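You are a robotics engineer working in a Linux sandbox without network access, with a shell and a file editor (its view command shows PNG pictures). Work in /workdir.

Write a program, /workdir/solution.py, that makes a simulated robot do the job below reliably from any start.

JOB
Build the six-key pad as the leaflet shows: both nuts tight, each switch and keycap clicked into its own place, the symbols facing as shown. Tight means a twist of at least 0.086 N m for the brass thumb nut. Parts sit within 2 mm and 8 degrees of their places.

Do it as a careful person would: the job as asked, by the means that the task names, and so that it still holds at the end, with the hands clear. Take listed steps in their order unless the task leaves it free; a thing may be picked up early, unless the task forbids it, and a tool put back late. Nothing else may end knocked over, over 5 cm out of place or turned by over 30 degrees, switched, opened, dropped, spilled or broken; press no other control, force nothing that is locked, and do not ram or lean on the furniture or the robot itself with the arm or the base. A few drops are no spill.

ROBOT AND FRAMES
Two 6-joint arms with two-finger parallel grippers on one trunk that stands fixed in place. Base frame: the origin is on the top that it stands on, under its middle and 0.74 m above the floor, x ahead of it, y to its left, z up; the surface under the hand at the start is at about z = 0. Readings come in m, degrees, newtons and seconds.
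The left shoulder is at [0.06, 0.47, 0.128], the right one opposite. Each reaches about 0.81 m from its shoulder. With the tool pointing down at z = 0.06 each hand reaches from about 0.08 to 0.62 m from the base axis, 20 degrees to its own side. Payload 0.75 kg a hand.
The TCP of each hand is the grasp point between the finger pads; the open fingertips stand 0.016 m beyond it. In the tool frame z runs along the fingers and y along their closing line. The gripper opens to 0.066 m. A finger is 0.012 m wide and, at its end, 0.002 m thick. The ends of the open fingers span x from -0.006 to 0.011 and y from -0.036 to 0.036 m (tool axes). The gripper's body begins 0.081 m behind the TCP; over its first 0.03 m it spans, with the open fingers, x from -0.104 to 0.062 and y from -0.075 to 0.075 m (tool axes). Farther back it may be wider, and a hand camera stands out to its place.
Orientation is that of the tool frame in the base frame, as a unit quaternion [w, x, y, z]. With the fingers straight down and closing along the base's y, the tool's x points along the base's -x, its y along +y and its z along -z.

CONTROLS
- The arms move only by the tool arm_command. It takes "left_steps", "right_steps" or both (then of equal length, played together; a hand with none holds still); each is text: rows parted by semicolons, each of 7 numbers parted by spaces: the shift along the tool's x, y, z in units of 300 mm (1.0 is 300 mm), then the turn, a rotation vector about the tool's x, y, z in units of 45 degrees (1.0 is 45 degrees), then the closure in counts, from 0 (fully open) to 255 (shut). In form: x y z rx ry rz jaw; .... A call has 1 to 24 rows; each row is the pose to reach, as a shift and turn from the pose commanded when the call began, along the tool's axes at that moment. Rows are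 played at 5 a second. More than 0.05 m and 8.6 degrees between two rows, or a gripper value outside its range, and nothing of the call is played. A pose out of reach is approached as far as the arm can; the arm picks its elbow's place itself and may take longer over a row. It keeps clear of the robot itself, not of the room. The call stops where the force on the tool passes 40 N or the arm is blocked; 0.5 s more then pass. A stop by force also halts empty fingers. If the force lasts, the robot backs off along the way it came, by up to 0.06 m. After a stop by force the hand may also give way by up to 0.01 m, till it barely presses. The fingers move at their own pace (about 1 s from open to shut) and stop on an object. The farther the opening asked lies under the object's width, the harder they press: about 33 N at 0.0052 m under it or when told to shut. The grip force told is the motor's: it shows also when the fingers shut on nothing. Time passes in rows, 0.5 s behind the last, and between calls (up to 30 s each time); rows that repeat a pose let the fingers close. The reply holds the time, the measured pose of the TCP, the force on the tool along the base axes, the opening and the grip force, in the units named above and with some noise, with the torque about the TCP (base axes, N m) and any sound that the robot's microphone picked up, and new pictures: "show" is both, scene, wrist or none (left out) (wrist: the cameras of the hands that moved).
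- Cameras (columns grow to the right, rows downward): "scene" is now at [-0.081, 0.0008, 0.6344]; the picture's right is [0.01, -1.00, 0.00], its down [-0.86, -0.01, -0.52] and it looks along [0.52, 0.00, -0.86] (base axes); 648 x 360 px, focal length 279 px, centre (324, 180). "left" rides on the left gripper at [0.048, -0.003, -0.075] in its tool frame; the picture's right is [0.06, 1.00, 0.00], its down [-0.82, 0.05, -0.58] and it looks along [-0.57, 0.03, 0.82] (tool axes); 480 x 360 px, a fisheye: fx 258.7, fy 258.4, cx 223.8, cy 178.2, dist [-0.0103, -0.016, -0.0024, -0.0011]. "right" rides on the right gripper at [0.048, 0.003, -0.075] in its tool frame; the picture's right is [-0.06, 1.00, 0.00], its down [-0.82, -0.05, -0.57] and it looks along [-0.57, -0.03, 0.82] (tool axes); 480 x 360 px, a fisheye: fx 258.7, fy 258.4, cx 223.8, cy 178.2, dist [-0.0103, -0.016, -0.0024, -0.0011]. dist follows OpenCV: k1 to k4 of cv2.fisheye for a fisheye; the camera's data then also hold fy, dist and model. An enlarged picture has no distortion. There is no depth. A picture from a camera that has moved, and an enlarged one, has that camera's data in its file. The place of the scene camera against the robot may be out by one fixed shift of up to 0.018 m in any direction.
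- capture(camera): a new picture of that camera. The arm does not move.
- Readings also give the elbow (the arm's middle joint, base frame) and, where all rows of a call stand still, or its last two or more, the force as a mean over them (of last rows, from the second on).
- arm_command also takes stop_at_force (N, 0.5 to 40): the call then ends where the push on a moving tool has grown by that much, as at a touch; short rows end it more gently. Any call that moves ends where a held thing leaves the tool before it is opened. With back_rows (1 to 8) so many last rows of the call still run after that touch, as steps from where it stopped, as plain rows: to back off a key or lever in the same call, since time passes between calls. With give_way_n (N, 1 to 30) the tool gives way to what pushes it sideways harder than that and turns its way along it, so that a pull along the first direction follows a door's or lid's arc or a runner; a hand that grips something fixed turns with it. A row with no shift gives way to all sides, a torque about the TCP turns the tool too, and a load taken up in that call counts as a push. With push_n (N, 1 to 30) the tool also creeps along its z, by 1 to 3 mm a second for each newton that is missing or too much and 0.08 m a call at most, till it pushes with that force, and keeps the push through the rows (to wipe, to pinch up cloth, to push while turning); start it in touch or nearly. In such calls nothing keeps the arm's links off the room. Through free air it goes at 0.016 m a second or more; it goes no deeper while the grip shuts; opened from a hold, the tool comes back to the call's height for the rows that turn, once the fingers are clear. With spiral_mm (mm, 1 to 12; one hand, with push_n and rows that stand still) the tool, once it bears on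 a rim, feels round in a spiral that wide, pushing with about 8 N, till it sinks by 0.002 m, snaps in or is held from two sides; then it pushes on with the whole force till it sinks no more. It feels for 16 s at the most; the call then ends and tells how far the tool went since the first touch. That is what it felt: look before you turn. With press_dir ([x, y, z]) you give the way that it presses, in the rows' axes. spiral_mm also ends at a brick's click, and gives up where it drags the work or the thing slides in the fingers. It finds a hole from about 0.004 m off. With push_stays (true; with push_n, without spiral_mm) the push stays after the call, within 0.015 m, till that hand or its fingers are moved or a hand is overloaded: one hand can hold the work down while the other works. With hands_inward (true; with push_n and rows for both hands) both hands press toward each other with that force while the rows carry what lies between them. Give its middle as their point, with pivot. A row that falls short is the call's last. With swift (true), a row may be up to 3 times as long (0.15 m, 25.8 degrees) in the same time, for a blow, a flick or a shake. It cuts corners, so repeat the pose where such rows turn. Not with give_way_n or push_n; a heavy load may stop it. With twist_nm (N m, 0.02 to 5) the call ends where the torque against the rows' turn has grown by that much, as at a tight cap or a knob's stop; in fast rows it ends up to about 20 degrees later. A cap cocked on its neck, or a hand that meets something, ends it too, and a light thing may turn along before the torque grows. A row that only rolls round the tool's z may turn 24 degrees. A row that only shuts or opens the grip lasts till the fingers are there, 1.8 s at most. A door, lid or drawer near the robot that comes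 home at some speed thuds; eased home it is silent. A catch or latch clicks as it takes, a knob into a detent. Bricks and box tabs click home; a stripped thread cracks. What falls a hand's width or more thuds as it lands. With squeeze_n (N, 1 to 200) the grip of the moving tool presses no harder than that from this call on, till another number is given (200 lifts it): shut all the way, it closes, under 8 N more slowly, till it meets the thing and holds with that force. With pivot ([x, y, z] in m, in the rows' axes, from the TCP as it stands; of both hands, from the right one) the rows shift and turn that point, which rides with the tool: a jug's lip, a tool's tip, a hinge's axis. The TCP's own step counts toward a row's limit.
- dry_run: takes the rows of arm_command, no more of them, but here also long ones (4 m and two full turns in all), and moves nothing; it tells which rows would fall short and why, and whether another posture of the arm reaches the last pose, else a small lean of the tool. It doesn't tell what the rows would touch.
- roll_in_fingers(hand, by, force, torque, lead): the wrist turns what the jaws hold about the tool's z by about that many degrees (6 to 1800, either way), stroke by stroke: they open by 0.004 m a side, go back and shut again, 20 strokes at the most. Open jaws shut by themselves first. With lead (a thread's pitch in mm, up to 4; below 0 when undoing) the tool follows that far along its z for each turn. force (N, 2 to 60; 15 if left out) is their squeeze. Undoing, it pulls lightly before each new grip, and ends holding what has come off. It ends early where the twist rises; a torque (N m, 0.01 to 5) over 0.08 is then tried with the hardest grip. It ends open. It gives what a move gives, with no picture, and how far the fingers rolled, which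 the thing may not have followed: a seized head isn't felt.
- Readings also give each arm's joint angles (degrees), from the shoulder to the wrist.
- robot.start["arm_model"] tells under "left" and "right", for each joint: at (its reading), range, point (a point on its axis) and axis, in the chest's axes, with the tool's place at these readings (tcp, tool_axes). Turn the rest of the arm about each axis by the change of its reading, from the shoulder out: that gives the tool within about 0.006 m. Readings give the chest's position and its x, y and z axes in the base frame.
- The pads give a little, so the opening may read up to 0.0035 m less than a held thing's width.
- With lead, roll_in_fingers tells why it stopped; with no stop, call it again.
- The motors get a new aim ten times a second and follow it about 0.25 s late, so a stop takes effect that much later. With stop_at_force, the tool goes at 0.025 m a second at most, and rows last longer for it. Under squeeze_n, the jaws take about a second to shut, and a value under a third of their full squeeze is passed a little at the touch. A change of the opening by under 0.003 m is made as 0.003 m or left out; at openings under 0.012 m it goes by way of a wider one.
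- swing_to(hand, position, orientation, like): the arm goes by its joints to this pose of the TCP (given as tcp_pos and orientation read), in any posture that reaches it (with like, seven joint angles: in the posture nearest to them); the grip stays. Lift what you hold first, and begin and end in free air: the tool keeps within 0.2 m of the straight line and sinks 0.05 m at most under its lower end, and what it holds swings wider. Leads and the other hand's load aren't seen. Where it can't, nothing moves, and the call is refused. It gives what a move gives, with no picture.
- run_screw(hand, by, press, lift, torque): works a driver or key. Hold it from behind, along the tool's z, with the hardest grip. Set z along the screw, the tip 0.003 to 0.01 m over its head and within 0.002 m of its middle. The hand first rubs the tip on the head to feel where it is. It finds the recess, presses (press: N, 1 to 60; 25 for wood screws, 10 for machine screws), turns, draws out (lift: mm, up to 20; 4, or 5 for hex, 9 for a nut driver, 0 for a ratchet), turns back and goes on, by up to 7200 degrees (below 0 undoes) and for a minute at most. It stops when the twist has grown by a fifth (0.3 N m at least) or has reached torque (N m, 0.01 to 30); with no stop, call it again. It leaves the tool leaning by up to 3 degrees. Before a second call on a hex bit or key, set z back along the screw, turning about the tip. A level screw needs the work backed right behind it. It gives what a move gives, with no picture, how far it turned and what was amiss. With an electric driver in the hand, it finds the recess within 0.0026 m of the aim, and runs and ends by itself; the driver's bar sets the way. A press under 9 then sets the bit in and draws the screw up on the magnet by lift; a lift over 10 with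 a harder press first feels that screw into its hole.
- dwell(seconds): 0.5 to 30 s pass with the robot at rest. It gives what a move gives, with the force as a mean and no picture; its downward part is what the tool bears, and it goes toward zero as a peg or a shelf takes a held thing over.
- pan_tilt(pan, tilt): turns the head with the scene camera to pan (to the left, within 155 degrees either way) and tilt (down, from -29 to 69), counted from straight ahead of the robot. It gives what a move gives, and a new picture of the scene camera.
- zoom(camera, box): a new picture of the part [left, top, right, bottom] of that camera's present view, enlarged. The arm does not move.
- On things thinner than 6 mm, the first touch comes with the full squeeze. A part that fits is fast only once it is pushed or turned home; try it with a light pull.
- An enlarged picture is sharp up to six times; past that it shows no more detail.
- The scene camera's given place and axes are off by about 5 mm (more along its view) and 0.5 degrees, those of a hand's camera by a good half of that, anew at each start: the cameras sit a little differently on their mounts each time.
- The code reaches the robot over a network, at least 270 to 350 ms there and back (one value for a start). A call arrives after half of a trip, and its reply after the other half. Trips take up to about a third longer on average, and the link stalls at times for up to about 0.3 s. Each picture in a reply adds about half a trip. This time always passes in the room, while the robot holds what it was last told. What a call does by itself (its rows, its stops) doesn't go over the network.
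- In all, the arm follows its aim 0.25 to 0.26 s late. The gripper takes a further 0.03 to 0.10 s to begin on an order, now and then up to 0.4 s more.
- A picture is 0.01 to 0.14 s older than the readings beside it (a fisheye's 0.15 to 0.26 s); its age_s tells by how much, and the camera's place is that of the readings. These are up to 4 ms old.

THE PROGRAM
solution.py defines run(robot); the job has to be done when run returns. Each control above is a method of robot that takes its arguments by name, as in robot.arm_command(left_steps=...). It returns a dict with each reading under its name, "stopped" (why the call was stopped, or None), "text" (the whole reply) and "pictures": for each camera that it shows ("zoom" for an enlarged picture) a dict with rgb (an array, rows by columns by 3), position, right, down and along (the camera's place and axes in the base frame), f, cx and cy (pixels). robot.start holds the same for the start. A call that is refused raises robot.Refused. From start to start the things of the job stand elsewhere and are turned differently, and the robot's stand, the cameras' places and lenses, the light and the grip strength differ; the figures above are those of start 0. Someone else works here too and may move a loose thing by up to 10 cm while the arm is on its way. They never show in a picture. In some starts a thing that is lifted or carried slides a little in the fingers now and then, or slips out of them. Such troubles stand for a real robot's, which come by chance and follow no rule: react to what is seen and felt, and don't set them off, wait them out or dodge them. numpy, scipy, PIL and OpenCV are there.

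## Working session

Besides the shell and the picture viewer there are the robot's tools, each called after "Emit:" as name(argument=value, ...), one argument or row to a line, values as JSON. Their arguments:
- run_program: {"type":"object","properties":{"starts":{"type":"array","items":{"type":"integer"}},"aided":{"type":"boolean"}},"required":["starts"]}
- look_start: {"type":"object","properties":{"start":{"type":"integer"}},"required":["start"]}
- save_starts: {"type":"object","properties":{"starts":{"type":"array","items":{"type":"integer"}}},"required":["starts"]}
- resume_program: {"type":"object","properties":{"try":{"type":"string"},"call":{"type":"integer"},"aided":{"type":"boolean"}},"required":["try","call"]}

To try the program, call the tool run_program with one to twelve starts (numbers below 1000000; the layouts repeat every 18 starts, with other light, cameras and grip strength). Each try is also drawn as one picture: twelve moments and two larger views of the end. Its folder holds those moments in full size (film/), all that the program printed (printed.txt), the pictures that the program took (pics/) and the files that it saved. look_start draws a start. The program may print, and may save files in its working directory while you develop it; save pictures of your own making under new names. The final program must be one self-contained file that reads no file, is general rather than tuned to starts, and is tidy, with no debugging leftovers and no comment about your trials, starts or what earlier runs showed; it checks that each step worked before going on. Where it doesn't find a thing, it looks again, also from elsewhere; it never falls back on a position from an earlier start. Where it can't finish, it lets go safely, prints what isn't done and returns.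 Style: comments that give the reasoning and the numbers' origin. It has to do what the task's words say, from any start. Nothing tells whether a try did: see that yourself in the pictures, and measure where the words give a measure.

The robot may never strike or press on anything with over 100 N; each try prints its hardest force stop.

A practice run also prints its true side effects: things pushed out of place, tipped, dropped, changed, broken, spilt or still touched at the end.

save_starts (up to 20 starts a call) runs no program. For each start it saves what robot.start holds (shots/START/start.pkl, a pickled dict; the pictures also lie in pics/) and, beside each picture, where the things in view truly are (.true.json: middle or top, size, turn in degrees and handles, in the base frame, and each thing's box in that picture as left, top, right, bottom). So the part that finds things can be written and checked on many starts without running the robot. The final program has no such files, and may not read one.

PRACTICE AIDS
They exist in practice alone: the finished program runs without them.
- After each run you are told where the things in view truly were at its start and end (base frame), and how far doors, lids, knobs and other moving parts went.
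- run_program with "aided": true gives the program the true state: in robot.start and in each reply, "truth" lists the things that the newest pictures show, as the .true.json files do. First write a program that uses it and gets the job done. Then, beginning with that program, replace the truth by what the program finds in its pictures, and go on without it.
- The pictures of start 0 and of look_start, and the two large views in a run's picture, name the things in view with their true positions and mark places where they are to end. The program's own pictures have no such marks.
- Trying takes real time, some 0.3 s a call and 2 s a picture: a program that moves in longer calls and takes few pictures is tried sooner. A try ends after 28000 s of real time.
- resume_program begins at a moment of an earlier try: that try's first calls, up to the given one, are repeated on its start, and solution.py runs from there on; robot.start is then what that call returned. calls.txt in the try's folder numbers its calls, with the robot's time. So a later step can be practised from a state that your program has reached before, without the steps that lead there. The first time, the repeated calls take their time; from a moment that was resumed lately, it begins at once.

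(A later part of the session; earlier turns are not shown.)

```bash
cd /workdir; cat src/g_hand.py src/h_plan.py
```

```text
from f_survey import *


# ---------------------------------------------------------------- one hand: moving, gripping, looking

FULL_GAP = 66.0                         # mm, at a closure of 0 counts
TIPS = shift(3.4 * MM, 0, 15.8 * MM)    # the fingers' ends, from the TCP
WRIST = 0.215                           # from the fingers' ends back to the wrist's middle
FINGER, GRIPPER = finger_body(), gripper_body()


class Hand:
    """An arm with its gripper and camera.

    The readings come from the motors and are off by millimetres and degrees, so two chains
    are kept: `told` is what the robot believes, `chain` is calibrated with the camera. Poses
    outside this class are the calibrated ones.
    """

    # How large each error tends to be: joint zeros (degrees), the arm's stand, the fingers.
    ERRORS = np.r_[0.8, 0.7, 0.7, 2.3, 1.0, 3.0, [2.5 * MM] * 3, [0.5 * DEG] * 3,
                   0.5 * MM, 0.5 * MM, 1.2 * MM, [0.3 * DEG] * 3]

    def __init__(self, robot, side, room):
        self.robot, self.side, self.room = robot, side, room
        self.told, self.chain = Chain(robot.start, side), Chain(robot.start, side)
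        self.shoulder = self.told.points[1]
        self.sense = np.sign(self.told.axes[5] @ self.told.home[:3, 2])     # of the last joint, to drive a nut down
        self.lens = Picture(robot.start["pictures"][side])
        self.camera = inverse(self.told.home @ TIPS) @ self.lens.pose
        self.chain.flange = TIPS
        self.opening = FULL_GAP
        self.held, self.grasp = None, None      # the part in the fingers, and its pose in the tool's frame
        self.heard = ""
        self.note(robot.start)
        self.order, self.adrift = reading(robot.start, side), True

    def set_errors(self, x):
        self.chain.offsets = x[:6]
        self.chain.mount = shift(*self.shoulder) @ from_vector(x[6:12]) @ shift(*-self.shoulder)
        self.chain.flange = TIPS @ from_vector(x[12:])

    def viewpoint(self, q):
        return self.chain.tool(q) @ self.camera

    @property
    def pose(self):
        return self.chain.tool(self.q)

    @property
    def spin(self):
        return self.q[5] * self.sense

    def note(self, reply):
        # The joints read to 0.04 degrees and the TCP to 0.1 mm, so the latter refines the former.
        angles = np.array(reply[self.side + "_joint angles"])[JOINTS]
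        T, J = self.told.jacobian(angles)
        miss = reply[self.side + "_tcp_pos"] - T[:3, 3]
        self.q = angles + J[:3].T @ np.linalg.solve(J[:3] @ J[:3].T + (0.1 * MM / 0.04) ** 2 * np.eye(3), miss)
        self.gap, self.moved = reply[self.side + "_finger_gap"] / MM, True
        return self.listen(reply)

    def listen(self, reply):
        self.heard += "".join(line for line in reply["text"].splitlines() if line.startswith("heard"))
        return reply

    # ---- what is within reach, and what is in the way

    def stretch(self, goal):
        return float(np.linalg.norm(apply(goal, (0, 0, -WRIST)) - self.shoulder))

    def headroom(self, q):
        return float(np.minimum(q - self.told.limits[:, 0], self.told.limits[:, 1] - q).min())

    def joints(self, goal):
        """Joint angles for a pose, with the elbow up and the wrist bent down, or None."""
        if self.stretch(goal) > 0.603:      # upper arm and forearm together are 0.606 m long
            return None
        toward = apply(goal, (0, 0, -WRIST)) - self.shoulder
        q = np.array([self.told.axes[0, 2] * bearing(toward), 20.0, 55, 0, 100, 0])
        home, _, axes = self.chain.frames(q)
        q[5] = to_vector(goal @ inverse(home))[3:] @ axes[5] / DEG
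        q = self.chain.solve(goal, q)
        if q is None:
            return None
        q = wrap(q)
        return q if self.headroom(q) > 3 and q[2] > 12 and q[4] > 15 else None

    def clearance(self, poses, gap, *but, load=None):
        """The least room that the gripper, and the points `load` in it, have at these poses.

        Places are less certain far from the fingertips, so the hull grows by 6 % of that distance.
        """
        finger = FINGER + (0, gap / 2 * MM, 0)
        points = np.r_[finger, finger * (1, -1, 1), GRIPPER, np.zeros((0, 3)) if load is None else load]
        radii = -0.06 * points[:, 2].clip(None, 0)
        points, radii = np.r_[points, [(0, 0, -z) for z in (0.15, 0.18, 0.21, 0.23)]], np.r_[radii, [0.05] * 4]
        placed = [apply(T, points) for T in poses]
        # The forearm runs from the wrist toward the elbow, roughly level.
        placed = [np.r_[p, p[-2] + np.outer((0.05, 0.1, 0.15, 0.2), unit((self.shoulder - p[-2]) * (1, 1, 0)))]
                  for p in placed]
        placed, radii = np.concatenate(placed), np.tile(np.r_[radii, [0.045] * 4], len(poses))
        return float((self.room.clearance(placed, *but, limit=0.09) - radii).min()), float((placed[:, 2] - radii).min())

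    # ---- moving

    def anchor(self):
        """Rows count from the last order, which a stop leaves unknown: gives a known one again."""
        if not self.adrift:
            return
        order = self.told.tool(self.q - self.told.slack(self.q)[0])
        x, y, z, w = Rotation.from_matrix(order[:3, :3]).as_quat()
        try:
            self.note(self.robot.swing_to(hand=self.side, position=order[:3, 3].tolist(), orientation=[w, x, y, z]))
        except self.robot.Refused:
            return
        self.order, self.adrift = order, False

    def play(self, poses, may_stop=False, **options):
        """Plays up to 24 poses, as the robot counts them, as rows."""
        closure = round(255 * (1 - self.opening / FULL_GAP))
        steps = [to_vector(inverse(self.order) @ T) / ((0.3,) * 3 + (45 * DEG,) * 3) for T in poses]
        rows = ";".join(" ".join(f"{v:.6f}" for v in step) + f" {closure}" for step in steps)
        reply = self.note(self.robot.arm_command(**{self.side + "_steps": rows}, **options))
        self.order = poses[-1]
        if reply["stopped"] or "push_n" in options:
            self.order, self.adrift = reading(reply, self.side), True
        if reply["stopped"] and not may_stop:
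            raise Trouble(reply["stopped"])
        return reply["stopped"]

    def send(self, orders, **options):
        """Plays joint orders as rows, each within a row's limits of 0.05 m and 8.6 degrees."""
        poses, last = [], self.order
        for goal in map(self.told.tool, orders):
            n = int(max(distance(last, goal) / 0.047, angle(last, goal) / 8.3)) + 1
            step = to_vector(inverse(last) @ goal)
            poses += [last @ from_vector(step * i / n) for i in range(1, n + 1)]
            last = goal
        for i in range(0, len(poses), 24):
            stopped = self.play(poses[i:i + 24], **options)
            if stopped:
                return stopped
        return None

    def follow(self, path, **options):
        """Leads the joints along a path, ordering ahead of it by their sag and friction."""
        orders, last, way = [], self.q, 0
        for q in path:
            sag, friction = self.told.slack(q)
            way, last = np.clip(way + (q - last) / 0.1, -1, 1), q      # friction sets in within 0.1 degrees
            orders.append(q - sag + friction * way)
        return self.send(orders, **options)

    def line(self, goal, step):
        """The joint path of a straight move, `step` metres a row."""
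        start = self.pose
        n = int(max(distance(start, goal) / step, angle(start, goal) / 6)) + 1
        twist, path = to_vector(inverse(start) @ goal), [self.q]
        for i in range(1, n + 1):
            q = self.chain.solve(start @ from_vector(twist * i / n), path[-1])
            if q is None or self.headroom(q) < 0:
                raise Trouble("a straight move leaves the arm's reach")
            path.append(q)
        return path[1:]

    def glide(self, goal, step=0.012, **options):
        return self.follow(self.line(goal, step), **options)

    def raised(self, q, height):
        """Joint angles with the fingertips lifted to a height, drawn inward where the reach asks for it."""
        T = self.chain.tool(q)
        if T[2, 3] >= height:
            return q
        inward = unit((self.shoulder - T[:3, 3]) * (1, 1, 0))
        for back in (0, 0.015, 0.04, -0.03):
            goal = shift(*inward * back + (0, 0, height - T[2, 3])) @ T
            lifted = self.chain.solve(goal, q) if self.stretch(goal) < 0.6 else None
            if lifted is not None and self.headroom(lifted) > 1 and lifted[4] > 10:
                return lifted
        return q - (0, (height - T[2, 3]) / 0.4 / DEG, 0, 0, 0, 0)

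    def routes(self, end):
        """Ways to the joint angles `end` as lists of corners, the shortest first."""
        if distance(self.pose, self.chain.tool(end)) < 0.05:
            yield [end]
        for height in (0.06, 0.085, 0.12):
            yield [self.raised(self.q, height), self.raised(end, height), end]
        # With the arm drawn in to 0.33 m, the gripper can turn clear of the mast and the leaflet.
        for height in (0.06, 0.1):
            start, stop = self.raised(self.q, height), self.raised(end, height)
            yield [start, np.array([start[0], -4, 92, 0, 92, start[5]]), np.array([stop[0], -4, 92, 0, 92, stop[5]]), stop, end]

    def travel(self, goal, margin=0.012):
        """Goes to a pose by the first way that keeps `margin` from all things, or the roomiest."""
        end = self.joints(goal)
        if end is None:
            raise Trouble("a pose is out of reach")
        load = None if self.held is None else apply(self.grasp, self.held.shape.samples(6 * MM))
        gap = max(self.gap, self.opening)

        def room(path):
            return min(self.clearance([self.chain.tool(q) for q in path], gap, self.held, load=load))

        enough, best = min(margin, room([self.q]), room([end])) - MM, (-1.0, None)
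        for corners in self.routes(end):
            path, fine = [], []
            for a, b in zip([self.q] + corners, corners):
                span = distance(self.chain.tool(a), self.chain.tool(b)) / 0.035
                n = int(max(span, angle(self.chain.tool(a), self.chain.tool(b)) / 8, np.abs(b - a).max() / 7)) + 1
                # The arm is two rows late, so a corner is held that long.
                path += list(np.linspace(a, b, n + 1)[1:]) + [b] * 2 * bool(np.abs(b - a).max() > 0.5)
                fine += list(np.linspace(a, b, 2 * n + 1)[1:])
            best = max(best, (room(fine), path), key=lambda way: way[0])
            if best[0] >= enough:
                break
        if best[0] < min(enough, 2 * MM) - MM:
            raise Trouble("there is no free way")
        self.anchor()
        self.follow(best[1])

    def lift(self, metres):
        self.follow(np.linspace(self.q, self.raised(self.q, self.pose[2, 3] + metres), 5)[1:])

    def park(self):
        """Beside the work, where the arm hides nothing from the scene camera."""
        goal = shift(0.3, 0.96 * self.shoulder[1], 0.19) @ DOWN
        if distance(self.pose, goal) > 0.03:
            self.travel(goal)

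    def settle(self, goal, across, upright, points=Piece.marks, tries=8):
        """Corrects the pose till the given points of the tool are within these distances of their places.

        The joints stick and slip by some 0.2 degrees, so each try lands anew, about 0.6 mm off.
        The fewer tries are left, the less choosy it pays to be.
        """
        self.anchor()
        for ease in np.linspace(1, 1.5, tries) ** 2:
            self.rest()
            miss = (apply(goal, points) - apply(self.pose, points)) / ease
            if np.linalg.norm(miss[:, :2], axis=1).max() < across and abs(miss[:, 2].mean()) < upright:
                return
            self.glide(goal)

    def press(self, goal, *newtons, **options):
        """Bears straight down at `goal` with each force for a row.

        The soft joints are springs: each is ordered ahead by what its share of the force bends it.
        An order that simply lies deeper would also shove sideways, by half as much.
        """
        q = self.chain.solve(goal, self.q)
        if q is None:
            raise Trouble("a pose is out of reach")
        sag, friction = self.told.slack(q)
        levers = -self.chain.jacobian(q)[1][2] / DEG * (0, 1, 1, 0, 0, 0)
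        return self.send([q - sag + (friction * np.sign(levers) + GIVE * levers * force) * (force > 0)
                          for force in newtons], **options)

    def hold(self, rows=1, **options):
        """Repeats the last order, as while the fingers move."""
        return self.play([self.order] * rows, **options)

    def roll(self, degrees, step=23.0, **options):
        """Turns the wrist's last joint alone, so that the rest of the arm stays put."""
        n = int(abs(degrees) / step) + 1
        # A row's turn is told from the call's start, so a call keeps under half a turn.
        for rows in np.array_split(np.arange(n), max((n - 1) // 24, abs(degrees) // 170) + 1):
            stopped = self.play([self.order @ turn("z", degrees / n * (i + 1)) for i in range(len(rows))], **options)
            if stopped:
                return stopped
        return None

    def open(self, gap):
        self.opening, self.held = min(gap, FULL_GAP), None
        self.hold(may_stop=True)

    def grip(self, newtons):
        self.opening = 0.0
        self.hold(squeeze_n=newtons)

    # ---- looking

    def rest(self):
        """Lets the arm come to a stand: it creeps on for a moment after a move."""
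        if self.moved:
            self.note(self.robot.dwell(seconds=0.5))
        self.moved = False

    def look(self, points, margin):
        """An enlarged picture of the points and `margin` around them (sharp up to six times: 80 pixels)."""
        self.rest()
        viewpoint = self.viewpoint(self.q)
        seen = apply(inverse(viewpoint), points)
        pixels, size = self.lens.pixels(seen), np.array([self.lens.width, self.lens.height])
        low, high = pixels.min(0).clip(0, size), pixels.max(0).clip(0, size)
        half = np.clip((high - low).max() / 2 + margin * self.lens.focal[0] / np.linalg.norm(seen.mean(0)), 40, 150)
        middle = np.clip((low + high) / 2, half + 1, size - half - 1)
        reply = self.listen(self.robot.zoom(camera=self.side, box=np.r_[middle - half, middle + half].tolist()))
        picture = Picture(reply["pictures"]["zoom"])
        picture.pose = viewpoint
        return picture

    def look_wide(self):
        self.rest()
        picture = Picture(self.listen(self.robot.capture(camera=self.side))["pictures"][self.side])
        picture.pose = self.viewpoint(self.q)
        return picture

    def screen(self, point, radius, *but):
        """What may hide something within `radius` of a point: the fingers, their load and other things."""
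        screen = self.room.screen(point, radius, self.held, *but).add(finger_screen(self.gap), self.pose, edges=False)
        if self.held is not None and self.held not in but:
            screen.add(self.held.shape, self.pose @ self.grasp, edges=False)
        return screen

    def find_fingers(self):
        """The camera sits about 3 mm off its given place; the fingers' outline shows where."""
        guesses = [shift(*self.camera[:3, 2] * depth * MM) for depth in range(-8, 9, 2)]
        for gap in (FULL_GAP, 45, 25):
            self.open(gap)
            fingers = finger_shape(self.gap)
            picture = self.look(apply(self.pose, fingers.edges[:, :3]), 0.02)
            picture.pose = self.camera
            fit = search(picture, fingers, guesses, 10 * MM, 0.6 * MM, lambda _, T: near(3 * MM, 0.3)(np.eye(4), T))
            if fit.share > 0.75:
                self.camera = inverse(fit.pose) @ self.camera
                return
        raise Trouble(f"the {self.side} camera does not show the fingers")
from g_hand import *


# ---------------------------------------------------------------- choosing grasps and places

BACK = 0.03             # the hand comes in along its fingers from this far
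UPRIGHT = 45            # a part that tilts less than this can be taken as it is to be seated


class Grasp:
    """A way for a hand to hold a part: the tool's pose in the part's frame, and widths in mm."""

    def __init__(self, hand, purpose, tool, width, opening, cost):
        self.hand, self.purpose, self.tool = hand, purpose, tool
        self.width, self.opening, self.cost = width, opening, cost


def next_rest(part, tilted):
    """The pose, one step nearer to upright, to lay a piece down in."""
    return max((rest for rest in part.rests if rest < tilted - 20), default=0.0)


def board_holds(board, T):
    for (x, y, yaw, width), (i, z), lean in product(board.places, enumerate(board.depths), (0, 12, -12, 24, -24)):
        place = shift(x * MM, y * MM) @ turn("z", yaw)
        # Where a board leans across the jaws, the hand goes along with only two thirds of that.
        slope = np.arcsin((T @ place)[2, 1]) / DEG
        for roll, flip in product((0,) if abs(slope) < 10 else (0, -slope / 3), (0, 180)):
            depth = z + 2 * abs(np.sin(lean * DEG)) - width / 2 * abs(np.tan(roll * DEG))
            yield ((x / 35) ** 2 + (y / 20) ** 2 + (lean / 12) ** 2 + i * 0.7 + abs(roll) / 4, width,
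                   place @ shift(z=depth * MM) @ turn("x", roll) @ turn("y", lean) @ turn("z", flip) @ DOWN)


def piece_holds(piece, T, purpose):
    """To "seat" a piece, the fingers lie along its axis. To "move" it, they come from above.

    To "roll" it over, they lean toward its top, so that leaning the other way stands it up.
    """
    round_ = isinstance(piece, Nut)
    first = bearing(T[2, :2]) if round_ and tilt(T) > UPRIGHT else 0
    for yaw in first + np.arange(0, 360, 30 if round_ and abs(T[2, 2]) > 0.7 else 90):
        facing = turn("z", yaw)
        up = (T @ facing)[2, :3]
        if abs(up[1]) > 0.35:
            continue
        tilted = np.arctan2(-up[0], up[2]) / DEG
        level = facing @ shift(*piece.middle) @ turn("y", -tilted)
        if purpose == "seat":
            # A nut sits on the axis of the wrist's roll, and the others in the middle of the pads.
            aside, leans = (-TIPS[0, 3], (0,)) if round_ else (0, (0, 10, -10, 20, -20))
            for lean in leans:
                tips = shift(aside, 0, piece.tips + 5 * MM * abs(np.sin(lean * DEG)))
                yield (lean / 8) ** 2, piece.width, facing @ tips @ turn("y", lean) @ DOWN
        elif purpose == "roll":
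            for lean in np.copysign((42, 37, 32), tilted):
                # The camera's side of the gripper can go lower than the bracket's.
                after = lean - tilted + np.copysign(next_rest(piece, abs(tilted)), tilted)
                yield ((lean + after + 12) / 12) ** 2, piece.width, level @ turn("y", lean) @ DOWN @ shift(z=2 * MM)
        else:
            for lean in (0, 12, -12, 24, -24, 36, -36):
                yield (lean / 20) ** 2, piece.width, level @ turn("y", lean) @ DOWN @ shift(z=2 * MM)
                if isinstance(piece, Switch) and 80 < abs(tilted) < 120:
                    # Close by a wall, it can still be had between its stem and its pin, 18.7 mm apart.
                    yield 6 + (lean / 20) ** 2, 18.7, (shift(z=0.9 * MM) @ level @ turn("z", 90) @ turn("y", lean)
                                                       @ DOWN @ shift(z=4.5 * MM))


def holds(part, T, purpose):
    """Ways to hold a part at pose T, the simplest first: a cost, the width and the tool's pose in its frame."""
    found = board_holds(part, T) if isinstance(part, Board) else piece_holds(part, T, purpose)
    return sorted(found, key=lambda hold: hold[0])


def strain(hand, goal, gap, part, way=None):
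    """How awkward a tool pose is: about 0 for an easy one, and infinite where it can't be had.

    The hand comes along its fingers, or straight down by `way` metres.
    """
    before = goal @ shift(z=-BACK) if way is None else shift(z=way) @ goal
    if max(hand.stretch(goal), hand.stretch(before)) > 0.602:
        return np.inf
    room, height = hand.clearance([goal, pose(goal[:3, :3], (goal[:3, 3] + before[:3, 3]) / 2), before], gap, part)
    if room < 0.4 * MM or height < -0.3 * MM:
        return np.inf
    q = hand.joints(goal)
    if q is None or hand.joints(before) is None:
        return np.inf
    excess = np.array([(hand.stretch(goal) - 0.53) / 0.028, (40 - q[4]) / 10, abs(q[3]) / 70, abs(q[5]) / 250,
                       (10 - hand.headroom(q)) / 4, (4 * MM - room) / (1.8 * MM), (0.6 * MM - height) / MM])
    return float((excess.clip(0) ** 2).sum())


def release_height(part, tool, width):
    """Fingertips that reach far under a board have to let it go higher up on the studs."""
    if not isinstance(part, Board):
        return 0.0
    return max(0.0, (part.depths[0] - 1) * MM - apply(tool, rect(11, width, 0) * MM)[:, 2].min())


def choose_seat(hand, part, tool, width):
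    """The strain at the least awkward of a part's like-looking seats, and that seat in the pad's frame."""
    best, height = (np.inf, None), release_height(part, tool, width)
    if height > part.landing:
        return best
    for yaw in np.linspace(0, 360, min(part.turns, 12), endpoint=False):
        seat = part.seat @ turn("z", yaw)
        # On switches and caps the jaws close across the row, where there is room.
        if isinstance(part, (Board, Nut)) or abs((seat @ tool)[1, 1]) > 0.7:
            cost = strain(hand, shift(z=height) @ hand.room.base.pose @ seat @ tool, width + 8, part, part.entry + 0.012)
            best = min(best, (cost, seat), key=lambda found: found[0])
    return best


def best_grasp(hands, part, T, purpose, limit=np.inf):
    """The least costly grasp of a part at pose T, or None."""
    low = apply(T, part.shape.corners)[:, 2].min()
    if low < 1.5 * MM:      # it lies on the table, whatever the cameras make of its height
        T = shift(z=-low) @ T
    best = None
    for cost, width, tool in holds(part, T, purpose):
        for hand in hands:
            for spare in (12, 8, 5):        # mm by which the jaws open wider than the part
                total = cost + (12 - spare) / 5
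                if total >= limit:
                    break
                total += strain(hand, T @ tool, width + spare, part)
                if total < limit and purpose == "seat":
                    total += choose_seat(hand, part, tool, width)[0]
                if total < limit:
                    best, limit = Grasp(hand, purpose, tool, width, width + spare, total), total
    return best


def seating_costs(hands, part):
    """For each hand, the least that seating a part costs it, however well the part lies."""
    return {hand: min(cost + choose_seat(hand, part, tool, width)[0]
                      for cost, width, tool in holds(part, np.eye(4), "seat")[:24]) for hand in hands}


def next_grasp(hands, part, T, limit=np.inf):
    """The grasp that takes a part at pose T a step on toward its seat, or None."""
    return best_grasp(hands, part, T, "seat" if tilt(T) < UPRIGHT else "roll", limit)


def choose_grasp(hands, part):
    """Takes a part a step on if that is easy enough, and else moves it to a better place first."""
    least = min(seating_costs(hands, part).values())
    if least == np.inf:
        raise Trouble("neither hand can reach its seat")
    onward = next_grasp(hands, part, part.pose)
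    if onward is not None and part.by_seat(hands[0].room.base.pose):
        return onward
    # What it is worth to save a move, in units of strain; a thin board is hard to get up again.
    worth = (10 if isinstance(part, Board) else 4) + least * (tilt(part.pose) < UPRIGHT)
    limit = np.inf if onward is None else onward.cost - worth
    return best_grasp(hands, part, part.pose, "move", limit) or onward


def free_spots(hand, taker, part):
    """Bare places on the table that both hands reach, the best first."""
    xs, ys = np.meshgrid(np.arange(0.06, 0.47, 0.01), np.arange(-0.3, 0.301, 0.01))
    points = np.c_[xs.ravel(), ys.ravel(), np.full(xs.size, 2 * MM)]
    room = hand.room.clearance(points, part, limit=0.06)
    costs = ((0.06 - room) / 0.02) ** 2 + np.linalg.norm(points - hand.pose[:3, 3], axis=1) / 0.25
    for arm in (hand, taker):
        reach = np.linalg.norm(points - arm.shoulder, axis=1)
        costs += ((reach - 0.53).clip(0) / 0.028) ** 2 + ((0.36 - reach).clip(0) / 0.05) ** 2
    costs[room < 0.02] = np.inf
    while costs.min() < 30:
        best = points[costs.argmin()]
        yield best
        costs[np.linalg.norm(points - best, axis=1) < 0.025] = np.inf


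def choose_spot(hands, hand, rest):
    """A pose on the table, tilted by `rest`, for the part in the hand, from which the next step is easy."""
    part, tool = hand.held, inverse(hand.grasp)
    seating = seating_costs(hands, part)
    taker = min(hands, key=lambda other: seating[other] - (other is hand))
    # Of the sides that it can lie on, the one that leaves the hand most nearly upright.
    first = -bearing(tool[:2, 1]) if isinstance(part, Nut) else 0
    laid = min((part.lying(0, 0, 0, rest) @ turn("z", first + yaw) for yaw in range(0, 360, 90)),
               key=lambda T: (T @ tool)[2, 2])
    # Fingertips that reach under the part touch the table first.
    laid = shift(z=max(0, -apply(laid @ tool, rect(11, hand.gap + 14, 0) * MM)[:, 2].min())) @ laid
    best, limit, outline = None, np.inf, part.shape.samples(8 * MM)
    for tried, spot in enumerate(islice(free_spots(hand, taker, part), 40)):
        for yaw in range(0, 360, 15 if isinstance(part, Board) else 30):
            T = shift(*spot[:2]) @ turn("z", yaw) @ laid
            room = hand.room.clearance(apply(T, outline), part).min()
            cost = tried * 0.2 + (max(0, 0.014 - room) / 0.005) ** 2 if room > 4 * MM else np.inf
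            if cost < limit:
                cost += strain(hand, T @ tool, hand.gap + 10, part, 0.02)
            if cost < limit:
                onward = next_grasp([taker], part, T, min(limit - cost, 15 + seating[taker]))
                cost += 50 if onward is None else onward.cost
            if cost < limit:
                best, limit = T, cost
        if limit < tried * 0.5 + 1 + seating[taker] * (rest < UPRIGHT):
            break
    if best is None:
        raise Trouble("there is no place to put it down")
    return best
```

```bash
cd /workdir; cat src/f_survey.py src/d_arm.py
```

```text
from e_things import *


# ---------------------------------------------------------------- finding things on the table

TABLE = (-0.08, 0.64), (-0.52, 0.52)    # the part of the table that the arms can reach (x, y)


def top_view(whole, tiles=(), grain=0.7 * MM):
    """Redraws pictures taken from one place as if that camera had looked straight down."""
    eye = whole.pose[:3, 3]
    xs, ys = (np.arange(high - grain / 2, low, -grain) for low, high in TABLE)
    ground = np.stack(np.broadcast_arrays(xs[:, None], ys, 0.0), -1).reshape(-1, 3)
    rgb = np.zeros((len(xs), len(ys), 3), np.float32)
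    for picture in (whole, *tiles):
        pixels = picture.project(ground).astype(np.float32)
        seen = picture.inside(pixels, 2).reshape(rgb.shape[:2])
        layer = cv2.remap(picture.rgb, pixels.reshape(*seen.shape, 2), None, cv2.INTER_LINEAR,
                          borderMode=cv2.BORDER_REPLICATE)
        if picture is whole:
            rgb[:] = first = layer
            blind = ~seen
        elif seen.any():
            # Each enlarged picture has an exposure of its own.
            rgb[seen] = layer[seen] * (first[seen].mean(0) / (layer[seen].mean(0) + 1e-3))
    view = Picture(dict(rgb=rgb.clip(0, 255).astype(np.uint8), position=eye, right=(0, -1, 0), down=(-1, 0, 0),
                        along=(0, 0, -1), f=eye[2] / grain, cx=(TABLE[1][1] - eye[1]) / grain,
                        cy=(TABLE[0][1] - eye[0]) / grain))
    view.blind = blind.astype(np.uint8)
    return view


def cover(view, things, margin=2):
    """Which pixels of a top view show one of the things or nothing, or lie within `margin` of those."""
    mask = view.blind.copy()
    for thing in things:
        for corners in thing.shape.hulls:
            points = apply(thing.pose, corners)
            points[:, 2] = points[:, 2].clip(None, view.pose[2, 3] - 0.03)
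            cv2.fillConvexPoly(mask, cv2.convexHull(view.project(points).round().astype(np.int32)), 1)
    return cv2.dilate(mask, np.ones((2 * margin + 1,) * 2, np.uint8))


def table_colour(view, things):
    """The bare table's colour at each pixel: the median over 12 cm, large things left out."""
    rgb = view.rgb.copy()
    taken = cover(view, things, 6) > 0
    rgb[taken] = np.median(rgb[~taken][::17], axis=0)
    small = cv2.medianBlur(cv2.resize(rgb, None, fx=1 / 8, fy=1 / 8, interpolation=cv2.INTER_AREA), 21)
    return cv2.resize(small, rgb.shape[1::-1]).astype(np.float32) + 1


def find_large(view, thing, shape, taken, prior, level=0.0, rolls=(0,), pitches=(0,)):
    """The best fit of a large thing anywhere in a top view, but on the things already `taken`."""
    middle = shift(*np.mean(TABLE, axis=1), level)
    grain = view.grain(middle[:3, 3])
    # With steps of 4 degrees, the ends of these things are off by 3 mm at the most.
    edges = EdgeMap(view, 3 * MM / grain, 0.45 / grain, cover(view, taken))
    found = [(*edges.slide(shape, middle @ turn("z", yaw) @ turn("x", roll)), roll)
             for yaw in range(0, 360 // thing.turns, 4) for roll in rolls[::2]]
    places = []
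    for _, T, roll in sorted(found, key=lambda found: -found[0]):
        T = T @ turn("x", -roll)
        if len(places) < 4 and all(distance(T, other) > 0.02 or angle(T, other) > 15 for other in places):
            places.append(T)
    return max((search(view.around(T[:3, 3], shape.radius + 0.05), shape,
                       [swivel(T, yaw) @ turn("y", pitch) @ turn("x", roll)
                        for yaw in range(-6, 7, 2) for roll in rolls for pitch in pitches],
                       0.025, 1.2 * MM, prior) for T in places), key=lambda fit: fit.share)


def find_stand(view, stand, room):
    """Boards hide most of a stand's edges, so it is found as a dark patch of its size."""
    shade = (view.smooth / table_colour(view, room.things())).mean(2)
    dark = np.clip(0.62 - shade, -0.15, 0.15) * (1 - cover(view, room.things())) * (1 - cover(view, [room.robot], 35))
    dark = cv2.resize(dark.astype(np.float32), None, fx=1 / 3, fy=1 / 3, interpolation=cv2.INTER_AREA)
    best = 0.0, None
    for yaw in range(0, 180, 3):
        patch = np.zeros((91, 91), np.float32)
        for extra, value in ((8, -1), (0, 1)):
            corners = apply(turn("z", yaw), rect(131 + extra, 54 + extra, 0) * MM)
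            cv2.fillConvexPoly(patch, np.round(45 - corners[:, 1::-1] / 3 / view.grain((0, 0, 0))).astype(np.int32), value)
        _, merit, _, pixel = cv2.minMaxLoc(cv2.filter2D(dark, -1, patch, borderType=cv2.BORDER_CONSTANT))
        if merit > best[0]:
            best = merit, stand.lying(*view.on_level(np.multiply(pixel, 3) + 1, 4 * MM)[0, :2], yaw)
    if best[0] < 15:        # a quarter of a stand scores about 50
        return None
    T = best[1]
    return search(view.around(T[:3, 3], 0.12), stand.shape, [swivel(T, yaw) for yaw in range(-4, 5, 2)], 8 * MM, MM,
                  resting(MM, 0.3), room.screen(T[:3, 3], 0.07)).pose


def unexplained(view, room):
    """The middles of the patches of edges that no known thing accounts for, strongest first."""
    root = 8 * np.sqrt(view.smooth + 8)
    slope = ((cv2.Sobel(root, -1, 1, 0) ** 2 + cv2.Sobel(root, -1, 0, 1) ** 2) / 64).sum(2)
    edges = slope ** 2 / (slope ** 2 + 12.0 ** 2)
    for thing in room.things(room.robot):
        for pixel in Outline(view, thing.shape, thing.pose, 2).pixels:
            cv2.circle(edges, pixel.round().astype(int).tolist(), 4, 0, -1)
    found = [part for part in room.things() if part in room.parts and not (part.mounted and isinstance(part, Board))]
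    edges *= 1 - cover(view, [room.robot, room.leaflet, *found], 3)
    density = cv2.GaussianBlur(edges, (0, 0), 6.5 * MM / view.grain((0, 0, 0)))
    while True:
        _, peak, _, pixel = cv2.minMaxLoc(density)
        if peak < 0.05:
            return
        yield pixel
        cv2.circle(density, pixel, round(0.02 / view.grain((0, 0, 0))), 0, -1)


def pixels_of(view, points):
    """The rows and the columns at which points show."""
    return tuple(np.clip(view.project(points), 0, (view.width - 1, view.height - 1)).round().astype(int).T[::-1])


def colour_seen(view, table, piece, T):
    at = pixels_of(view, apply(T, piece.paint[~piece.blank.hides(piece.paint, apply(inverse(T), view.pose[:3, 3]))]))
    return np.median(100 * view.smooth[at] / table[at], axis=0)


def colour_misfit(seen, own):
    """About 1 or less for a match, and over 1.5 for the nearest other colour. Shade spares the hue."""
    (light, chroma), (own_light, own_chroma) = ((c.mean(), c - c.mean()) for c in (seen + 1, own))
    vivid, own_vivid = np.linalg.norm(chroma) / light, np.linalg.norm(own_chroma) / own_light
    hue = np.arccos(np.clip(unit(chroma) @ unit(own_chroma), -1, 1)) / DEG * min(1, own_vivid / 0.3) ** 2
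    return float(np.linalg.norm([hue / 12, (vivid - own_vivid) / (0.12 + 0.3 * own_vivid),
                                 np.log(light / own_light) / 0.25]))


def find_pieces(view, room, pieces, tumbled):
    """Fits a nut, a switch and a cap to each patch, and shares the patches out by fit and colour.

    Pieces lie in their likeliest pose unless they may have `tumbled`.
    """
    table = table_colour(view, room.things())
    costs, poses, known = [], [], []
    for pixel in islice(unexplained(view, room), len(pieces) + 10):
        ray = np.concatenate([view.on_level(pixel, z * MM) for z in range(40, -1, -1)])
        level = max(ray[room.clearance(ray) < 0, 2], default=0.0)
        point = view.on_level(pixel, level + 7 * MM)[0]
        patch, screen, tried = view.around(point, 0.04), room.screen(point, 0.02), {}
        for piece in pieces:
            if type(piece) not in tried:
                tilts = piece.rests if tumbled else piece.rests[:1]
                guesses = [T for z in {0.0, level} for T in piece.guesses(point, z, tilts)]
                fit = search(patch, piece.blank, guesses, 12 * MM, 0.8 * MM, resting(MM, 1.5), screen)
                twice = any(kind is type(piece) and distance(T, fit.pose) < 5 * MM for kind, T in known)
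                known.append((type(piece), fit.pose))
                tried[type(piece)] = fit.pose, colour_seen(view, table, piece, fit.pose), 4 * (1 - fit.share + twice)
        found = [tried[type(piece)] for piece in pieces]
        costs.append([cost + colour_misfit(colour, piece.colour) for piece, (_, colour, cost) in zip(pieces, found)])
        poses.append([T for T, _, _ in found])
    costs = np.reshape(costs, (-1, len(pieces))).clip(None, 3.5)
    for i, k in zip(*linear_sum_assignment(costs)):
        if costs[i, k] < 3.5:
            piece, T = pieces[k], poses[i][k]
            piece.pose = search_closely(view.around(T[:3, 3], 0.03), piece.shape, piece.facings(T), 3 * MM, 0.7 * MM,
                                        resting(MM, 1.5), room.screen(T[:3, 3], 0.02), tries=4).pose


def find_again(view, room, thing):
    """The pose of a thing that a top view shows within a few millimetres of where it was, or None."""
    shape, own, reach, yaws = thing.shape, [], 5 * MM, (0,)
    if thing is room.base:
        # One key further along, the pad still fits fairly well, so the search has to reach the better place.
        shape, own, reach, yaws = room.pad(), [part for part in room.parts if part.mounted], 0.05, range(-8, 9, 2)
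    point = thing.pose[:3, 3]
    patch = view.around(point, shape.radius + reach + 0.015)
    if min(patch.width, patch.height) < 20:
        return None
    prior = near(3 * MM, 3) if thing in room.parts else resting(0.5 * MM, 0.2)
    fit = search(patch, shape, [swivel(thing.pose, yaw) for yaw in yaws], reach, MM, prior,
                 room.screen(point, shape.radius, thing, *own))
    if isinstance(thing, Piece):
        colour = colour_seen(view, table_colour(view, room.things()), thing, fit.pose)
        if colour_misfit(colour, thing.colour) > 2:
            return None
    return fit.pose if fit.share > 0.55 else None


def find_leaflet(view, room):
    guesses = [shift(0.48) @ turn("z", yaw) for yaw in range(-30, 31, 2)]
    room.leaflet.pose = search(view, room.leaflet.shape, guesses, 0.2, 3 * MM, resting(6 * MM, 0.5)).pose


def find_landmarks(view, room, head):
    """Finds the base and the tray, which tell the scene camera's height and tilt, and their sightings."""
    room.base.pose = room.tray.pose = None
    find_leaflet(view, room)
    sightings, stance = [], inverse(head.correction) @ view.pose
    for thing in (room.base, room.tray):
        fit = find_large(view, thing, thing.shape, room.things(), resting(10 * MM, 1))
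        if fit.share > 0.55:
            thing.pose = fit.pose
            sightings.append(Sighting(head, stance, thing, view, fit))
    if room.base.pose is None:
        raise Trouble("the scene camera shows no base")
    calibrate(sightings)
    view.pose = head.viewpoint(stance)
    find_leaflet(view, room)
    return sightings


def find_flat(view, room, thing, shape):
    """The pose of the base or the tray, wherever on the table a top view shows it, or None."""
    taken = [other for other in room.things() if not other.mounted and other not in room.parts[2:]]
    fit = find_large(view, thing, shape, taken, resting(MM, 0.3))
    return flat(fit.pose) if fit.share > 0.55 else None


def find_missing(view, room, tumbled):
    """Looks all over a top view for the things that have no pose."""
    for thing, shape in ((room.base, room.pad()), (room.tray, room.tray.shape)):
        if thing.pose is None:
            thing.pose = find_flat(view, room, thing, shape)
    for board, level in product(room.parts[1::-1], (8, PLATE_TOP)):
        if board.pose is None and not board.mounted:
            # Half off its stand, a board leans by up to 35 degrees across and 8 along. Dropped, it may lie on the pad.
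            beneath = room.stands if level < DECK_Z else [room.base, room.parts[0], *room.stands]
            fit = find_large(view, board, board.shape, room.things(*beneath), resting(30 * MM, 15), level * MM,
                             (-30, -15, 0, 15, 30), (-6, 0, 6))
            printed = cover(view, [room.leaflet])[pixels_of(view, fit.pose[None, :3, 3])].any()
            board.pose = fit.pose if fit.share > 0.65 and not printed else None
    for stand in room.stands:
        if stand.pose is None:
            stand.pose = find_stand(view, stand, room)
    pieces = [piece for piece in room.parts[2:] if piece.pose is None and not piece.mounted]
    if pieces:
        find_pieces(view, room, pieces, tumbled)


# ---------------------------------------------------------------- calibration

class Sighting:
    """A fit of a landmark (a thing that lies flat on the table) by a camera that stood at `stance`."""

    def __init__(self, camera, stance, landmark, picture, fit):
        self.camera, self.stance, self.landmark = camera, stance, landmark
        self.view = inverse(picture.pose) @ fit.pose
        self.root = 3 * np.linalg.cholesky(fit.information + np.eye(6)).T

    def misfit(self, T):
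        return self.root @ to_vector(inverse(self.camera.viewpoint(self.stance) @ self.view) @ T)


def calibrate(sightings):
    """Finds the errors of the cameras and arms, and the landmarks' places, that best fit all sightings.

    Returns each sighting's misfit in standard deviations.
    """
    cameras, marks = (list(dict.fromkeys(getattr(s, name) for s in sightings)) for name in ("camera", "landmark"))
    starts = [flat(mark.pose) for mark in marks]
    ends = np.cumsum([len(camera.ERRORS) for camera in cameras])

    def misfits(x):
        *errors, places = np.split(x, ends)
        for camera, sizes in zip(cameras, errors):
            camera.set_errors(sizes * camera.ERRORS)
        for mark, T, (dx, dy, yaw) in zip(marks, starts, places.reshape(-1, 3)):
            mark.pose = shift(dx * 0.1, dy * 0.1) @ swivel(T, yaw * 10)
        return np.array([s.misfit(s.landmark.pose) for s in sightings])

    x, weights = np.zeros(ends[-1] + 3 * len(marks)), np.ones((len(sightings), 1))
    for _ in range(6):
        now, unity = misfits(x), np.eye(len(x))
        J = np.stack([((misfits(x + step * 1e-5) - now) * weights).ravel() / 1e-5 for step in unity], 1)
        x = x - np.linalg.solve(J.T @ J + unity, J.T @ (now * weights).ravel() + x)
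        sizes = np.sqrt((misfits(x) ** 2).mean(1))
        weights = 1 / np.sqrt(1 + (sizes[:, None] / 2) ** 2)
    return sizes


class Head:
    """The scene camera. It is turned once and then stays, so that one correction holds for it."""

    ERRORS = np.r_[[10 * MM] * 3, [0.5 * DEG] * 3]

    def __init__(self, robot):
        self.robot, self.correction, self.centre = robot, np.eye(4), np.eye(4)

    def set_errors(self, x):
        self.correction = self.centre @ from_vector(x) @ inverse(self.centre)

    def viewpoint(self, given):
        return self.correction @ given

    def view(self):
        """A top view of the table, from enlarged pictures that each hold about 0.45 by 0.25 m."""
        whole = Picture(self.robot.capture(camera="scene")["pictures"]["scene"])
        self.centre = shift(*whole.pose[:3, 3])
        size, tile = np.array([whole.width, whole.height]), np.array([176, 98])
        pixels = whole.project([(x, y, 0) for x in (-0.05, 0.56) for y in (-0.48, 0.48)])
        low, high = pixels.min(0).clip(0, size), pixels.max(0).clip(0, size)
        us, vs = (np.linspace(a, b - t, int(np.ceil((b - a) / (t - 4)))) for a, b, t in zip(low, high, tile))
        tiles = [Picture(self.robot.zoom(camera="scene", box=[u, v, u + tile[0], v + tile[1]])["pictures"]["zoom"])
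                 for v in vs for u in us]
        for picture in (whole, *tiles):
            picture.pose = self.viewpoint(picture.pose)
        return top_view(whole, tiles)
from c_vision import *


# ---------------------------------------------------------------- the arm's geometry and its errors

JOINTS = [0, 1, 3, 4, 5, 6]             # the third of the seven readings is no joint
GIVE = np.array([0, 0.134, 0.118, 0, 0, 0])     # degrees that shoulder and elbow yield to 1 N m
DOWN = pose(np.diag([-1.0, 1.0, -1.0]))  # fingers down, camera looking along the base's x


def reading(reply, side):
    w, x, y, z = reply[side + "_orientation"]
    return pose(Rotation.from_quat([x, y, z, w]).as_matrix(), reply[side + "_tcp_pos"])


class Chain:
    """An arm's kinematics from robot.start["arm_model"]; joint angles are in degrees."""

    def __init__(self, start, side):
        model, chest = start["arm_model"][side], np.array(start["chest position"])
        self.at = np.array(model["at"])[JOINTS]
        self.limits = np.array(model["range"])[JOINTS]
        self.points = np.array(model["point"])[JOINTS] + chest
        self.axes = unit(np.array(model["axis"])[JOINTS])
        self.home = pose(nearest_rotation(np.array(model["tool_axes"]).T), np.array(model["tcp"]) + chest)
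        self.offsets, self.mount, self.flange = np.zeros(6), np.eye(4), np.eye(4)

    def frames(self, q):
        """The tool's pose, and a point on each joint's axis and that axis."""
        T, points, axes = self.mount, [], []
        for axis, point, a in zip(self.axes, self.points, (q + self.offsets - self.at) * DEG):
            points.append(T[:3, :3] @ point + T[:3, 3])
            axes.append(T[:3, :3] @ axis)
            R = rotation(axis * a)
            T = T @ pose(R, point - R @ point)
        return T @ self.home @ self.flange, np.array(points), np.array(axes)

    def tool(self, q):
        return self.frames(q)[0]

    def jacobian(self, q):
        T, points, axes = self.frames(q)
        return T, np.r_[np.cross(axes, T[:3, 3] - points).T, axes.T] * DEG

    def solve(self, goal, q):
        """The joint angles near q for a pose, or None."""
        for _ in range(25):
            T, J = self.jacobian(q)
            miss = np.r_[goal[:3, 3] - T[:3, 3], to_vector(goal @ inverse(T))[3:]]
            if np.abs(miss).max() < 2e-6:
                return q
            step = np.linalg.solve(J.T @ J + 1e-10 * np.eye(6), J.T @ miss)
            q = q + step * min(1, 25 / np.abs(step).max())
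        return None

    def loads(self, q):
        """Gravity's torque on each joint (N m), with guessed link masses."""
        T, points, axes = self.frames(q)
        middles = np.r_[(points[1:5] + points[2:6]) / 2, [apply(T, (0, 0, -0.09))]]
        weights = np.outer((0.8, 0.4, 0.35, 0.3, 0.6), (0, 0, -9.81))
        return np.array([np.cross(middles[max(j - 1, 0):] - points[j], weights[max(j - 1, 0):]).sum(0) @ axes[j]
                         for j in range(6)])

    def slack(self, q):
        """How far each joint sags under its order, and how far friction lets it trail (degrees).

        Both were fitted to the readings after some 250 free moves.
        """
        load = self.loads(q)
        return load * GIVE, (0.1, 0.1, 0.08, 0.18, 0.2, 0.18) + np.abs(load) * (0, 0.075, 0.075, 0, 0, 0)
```

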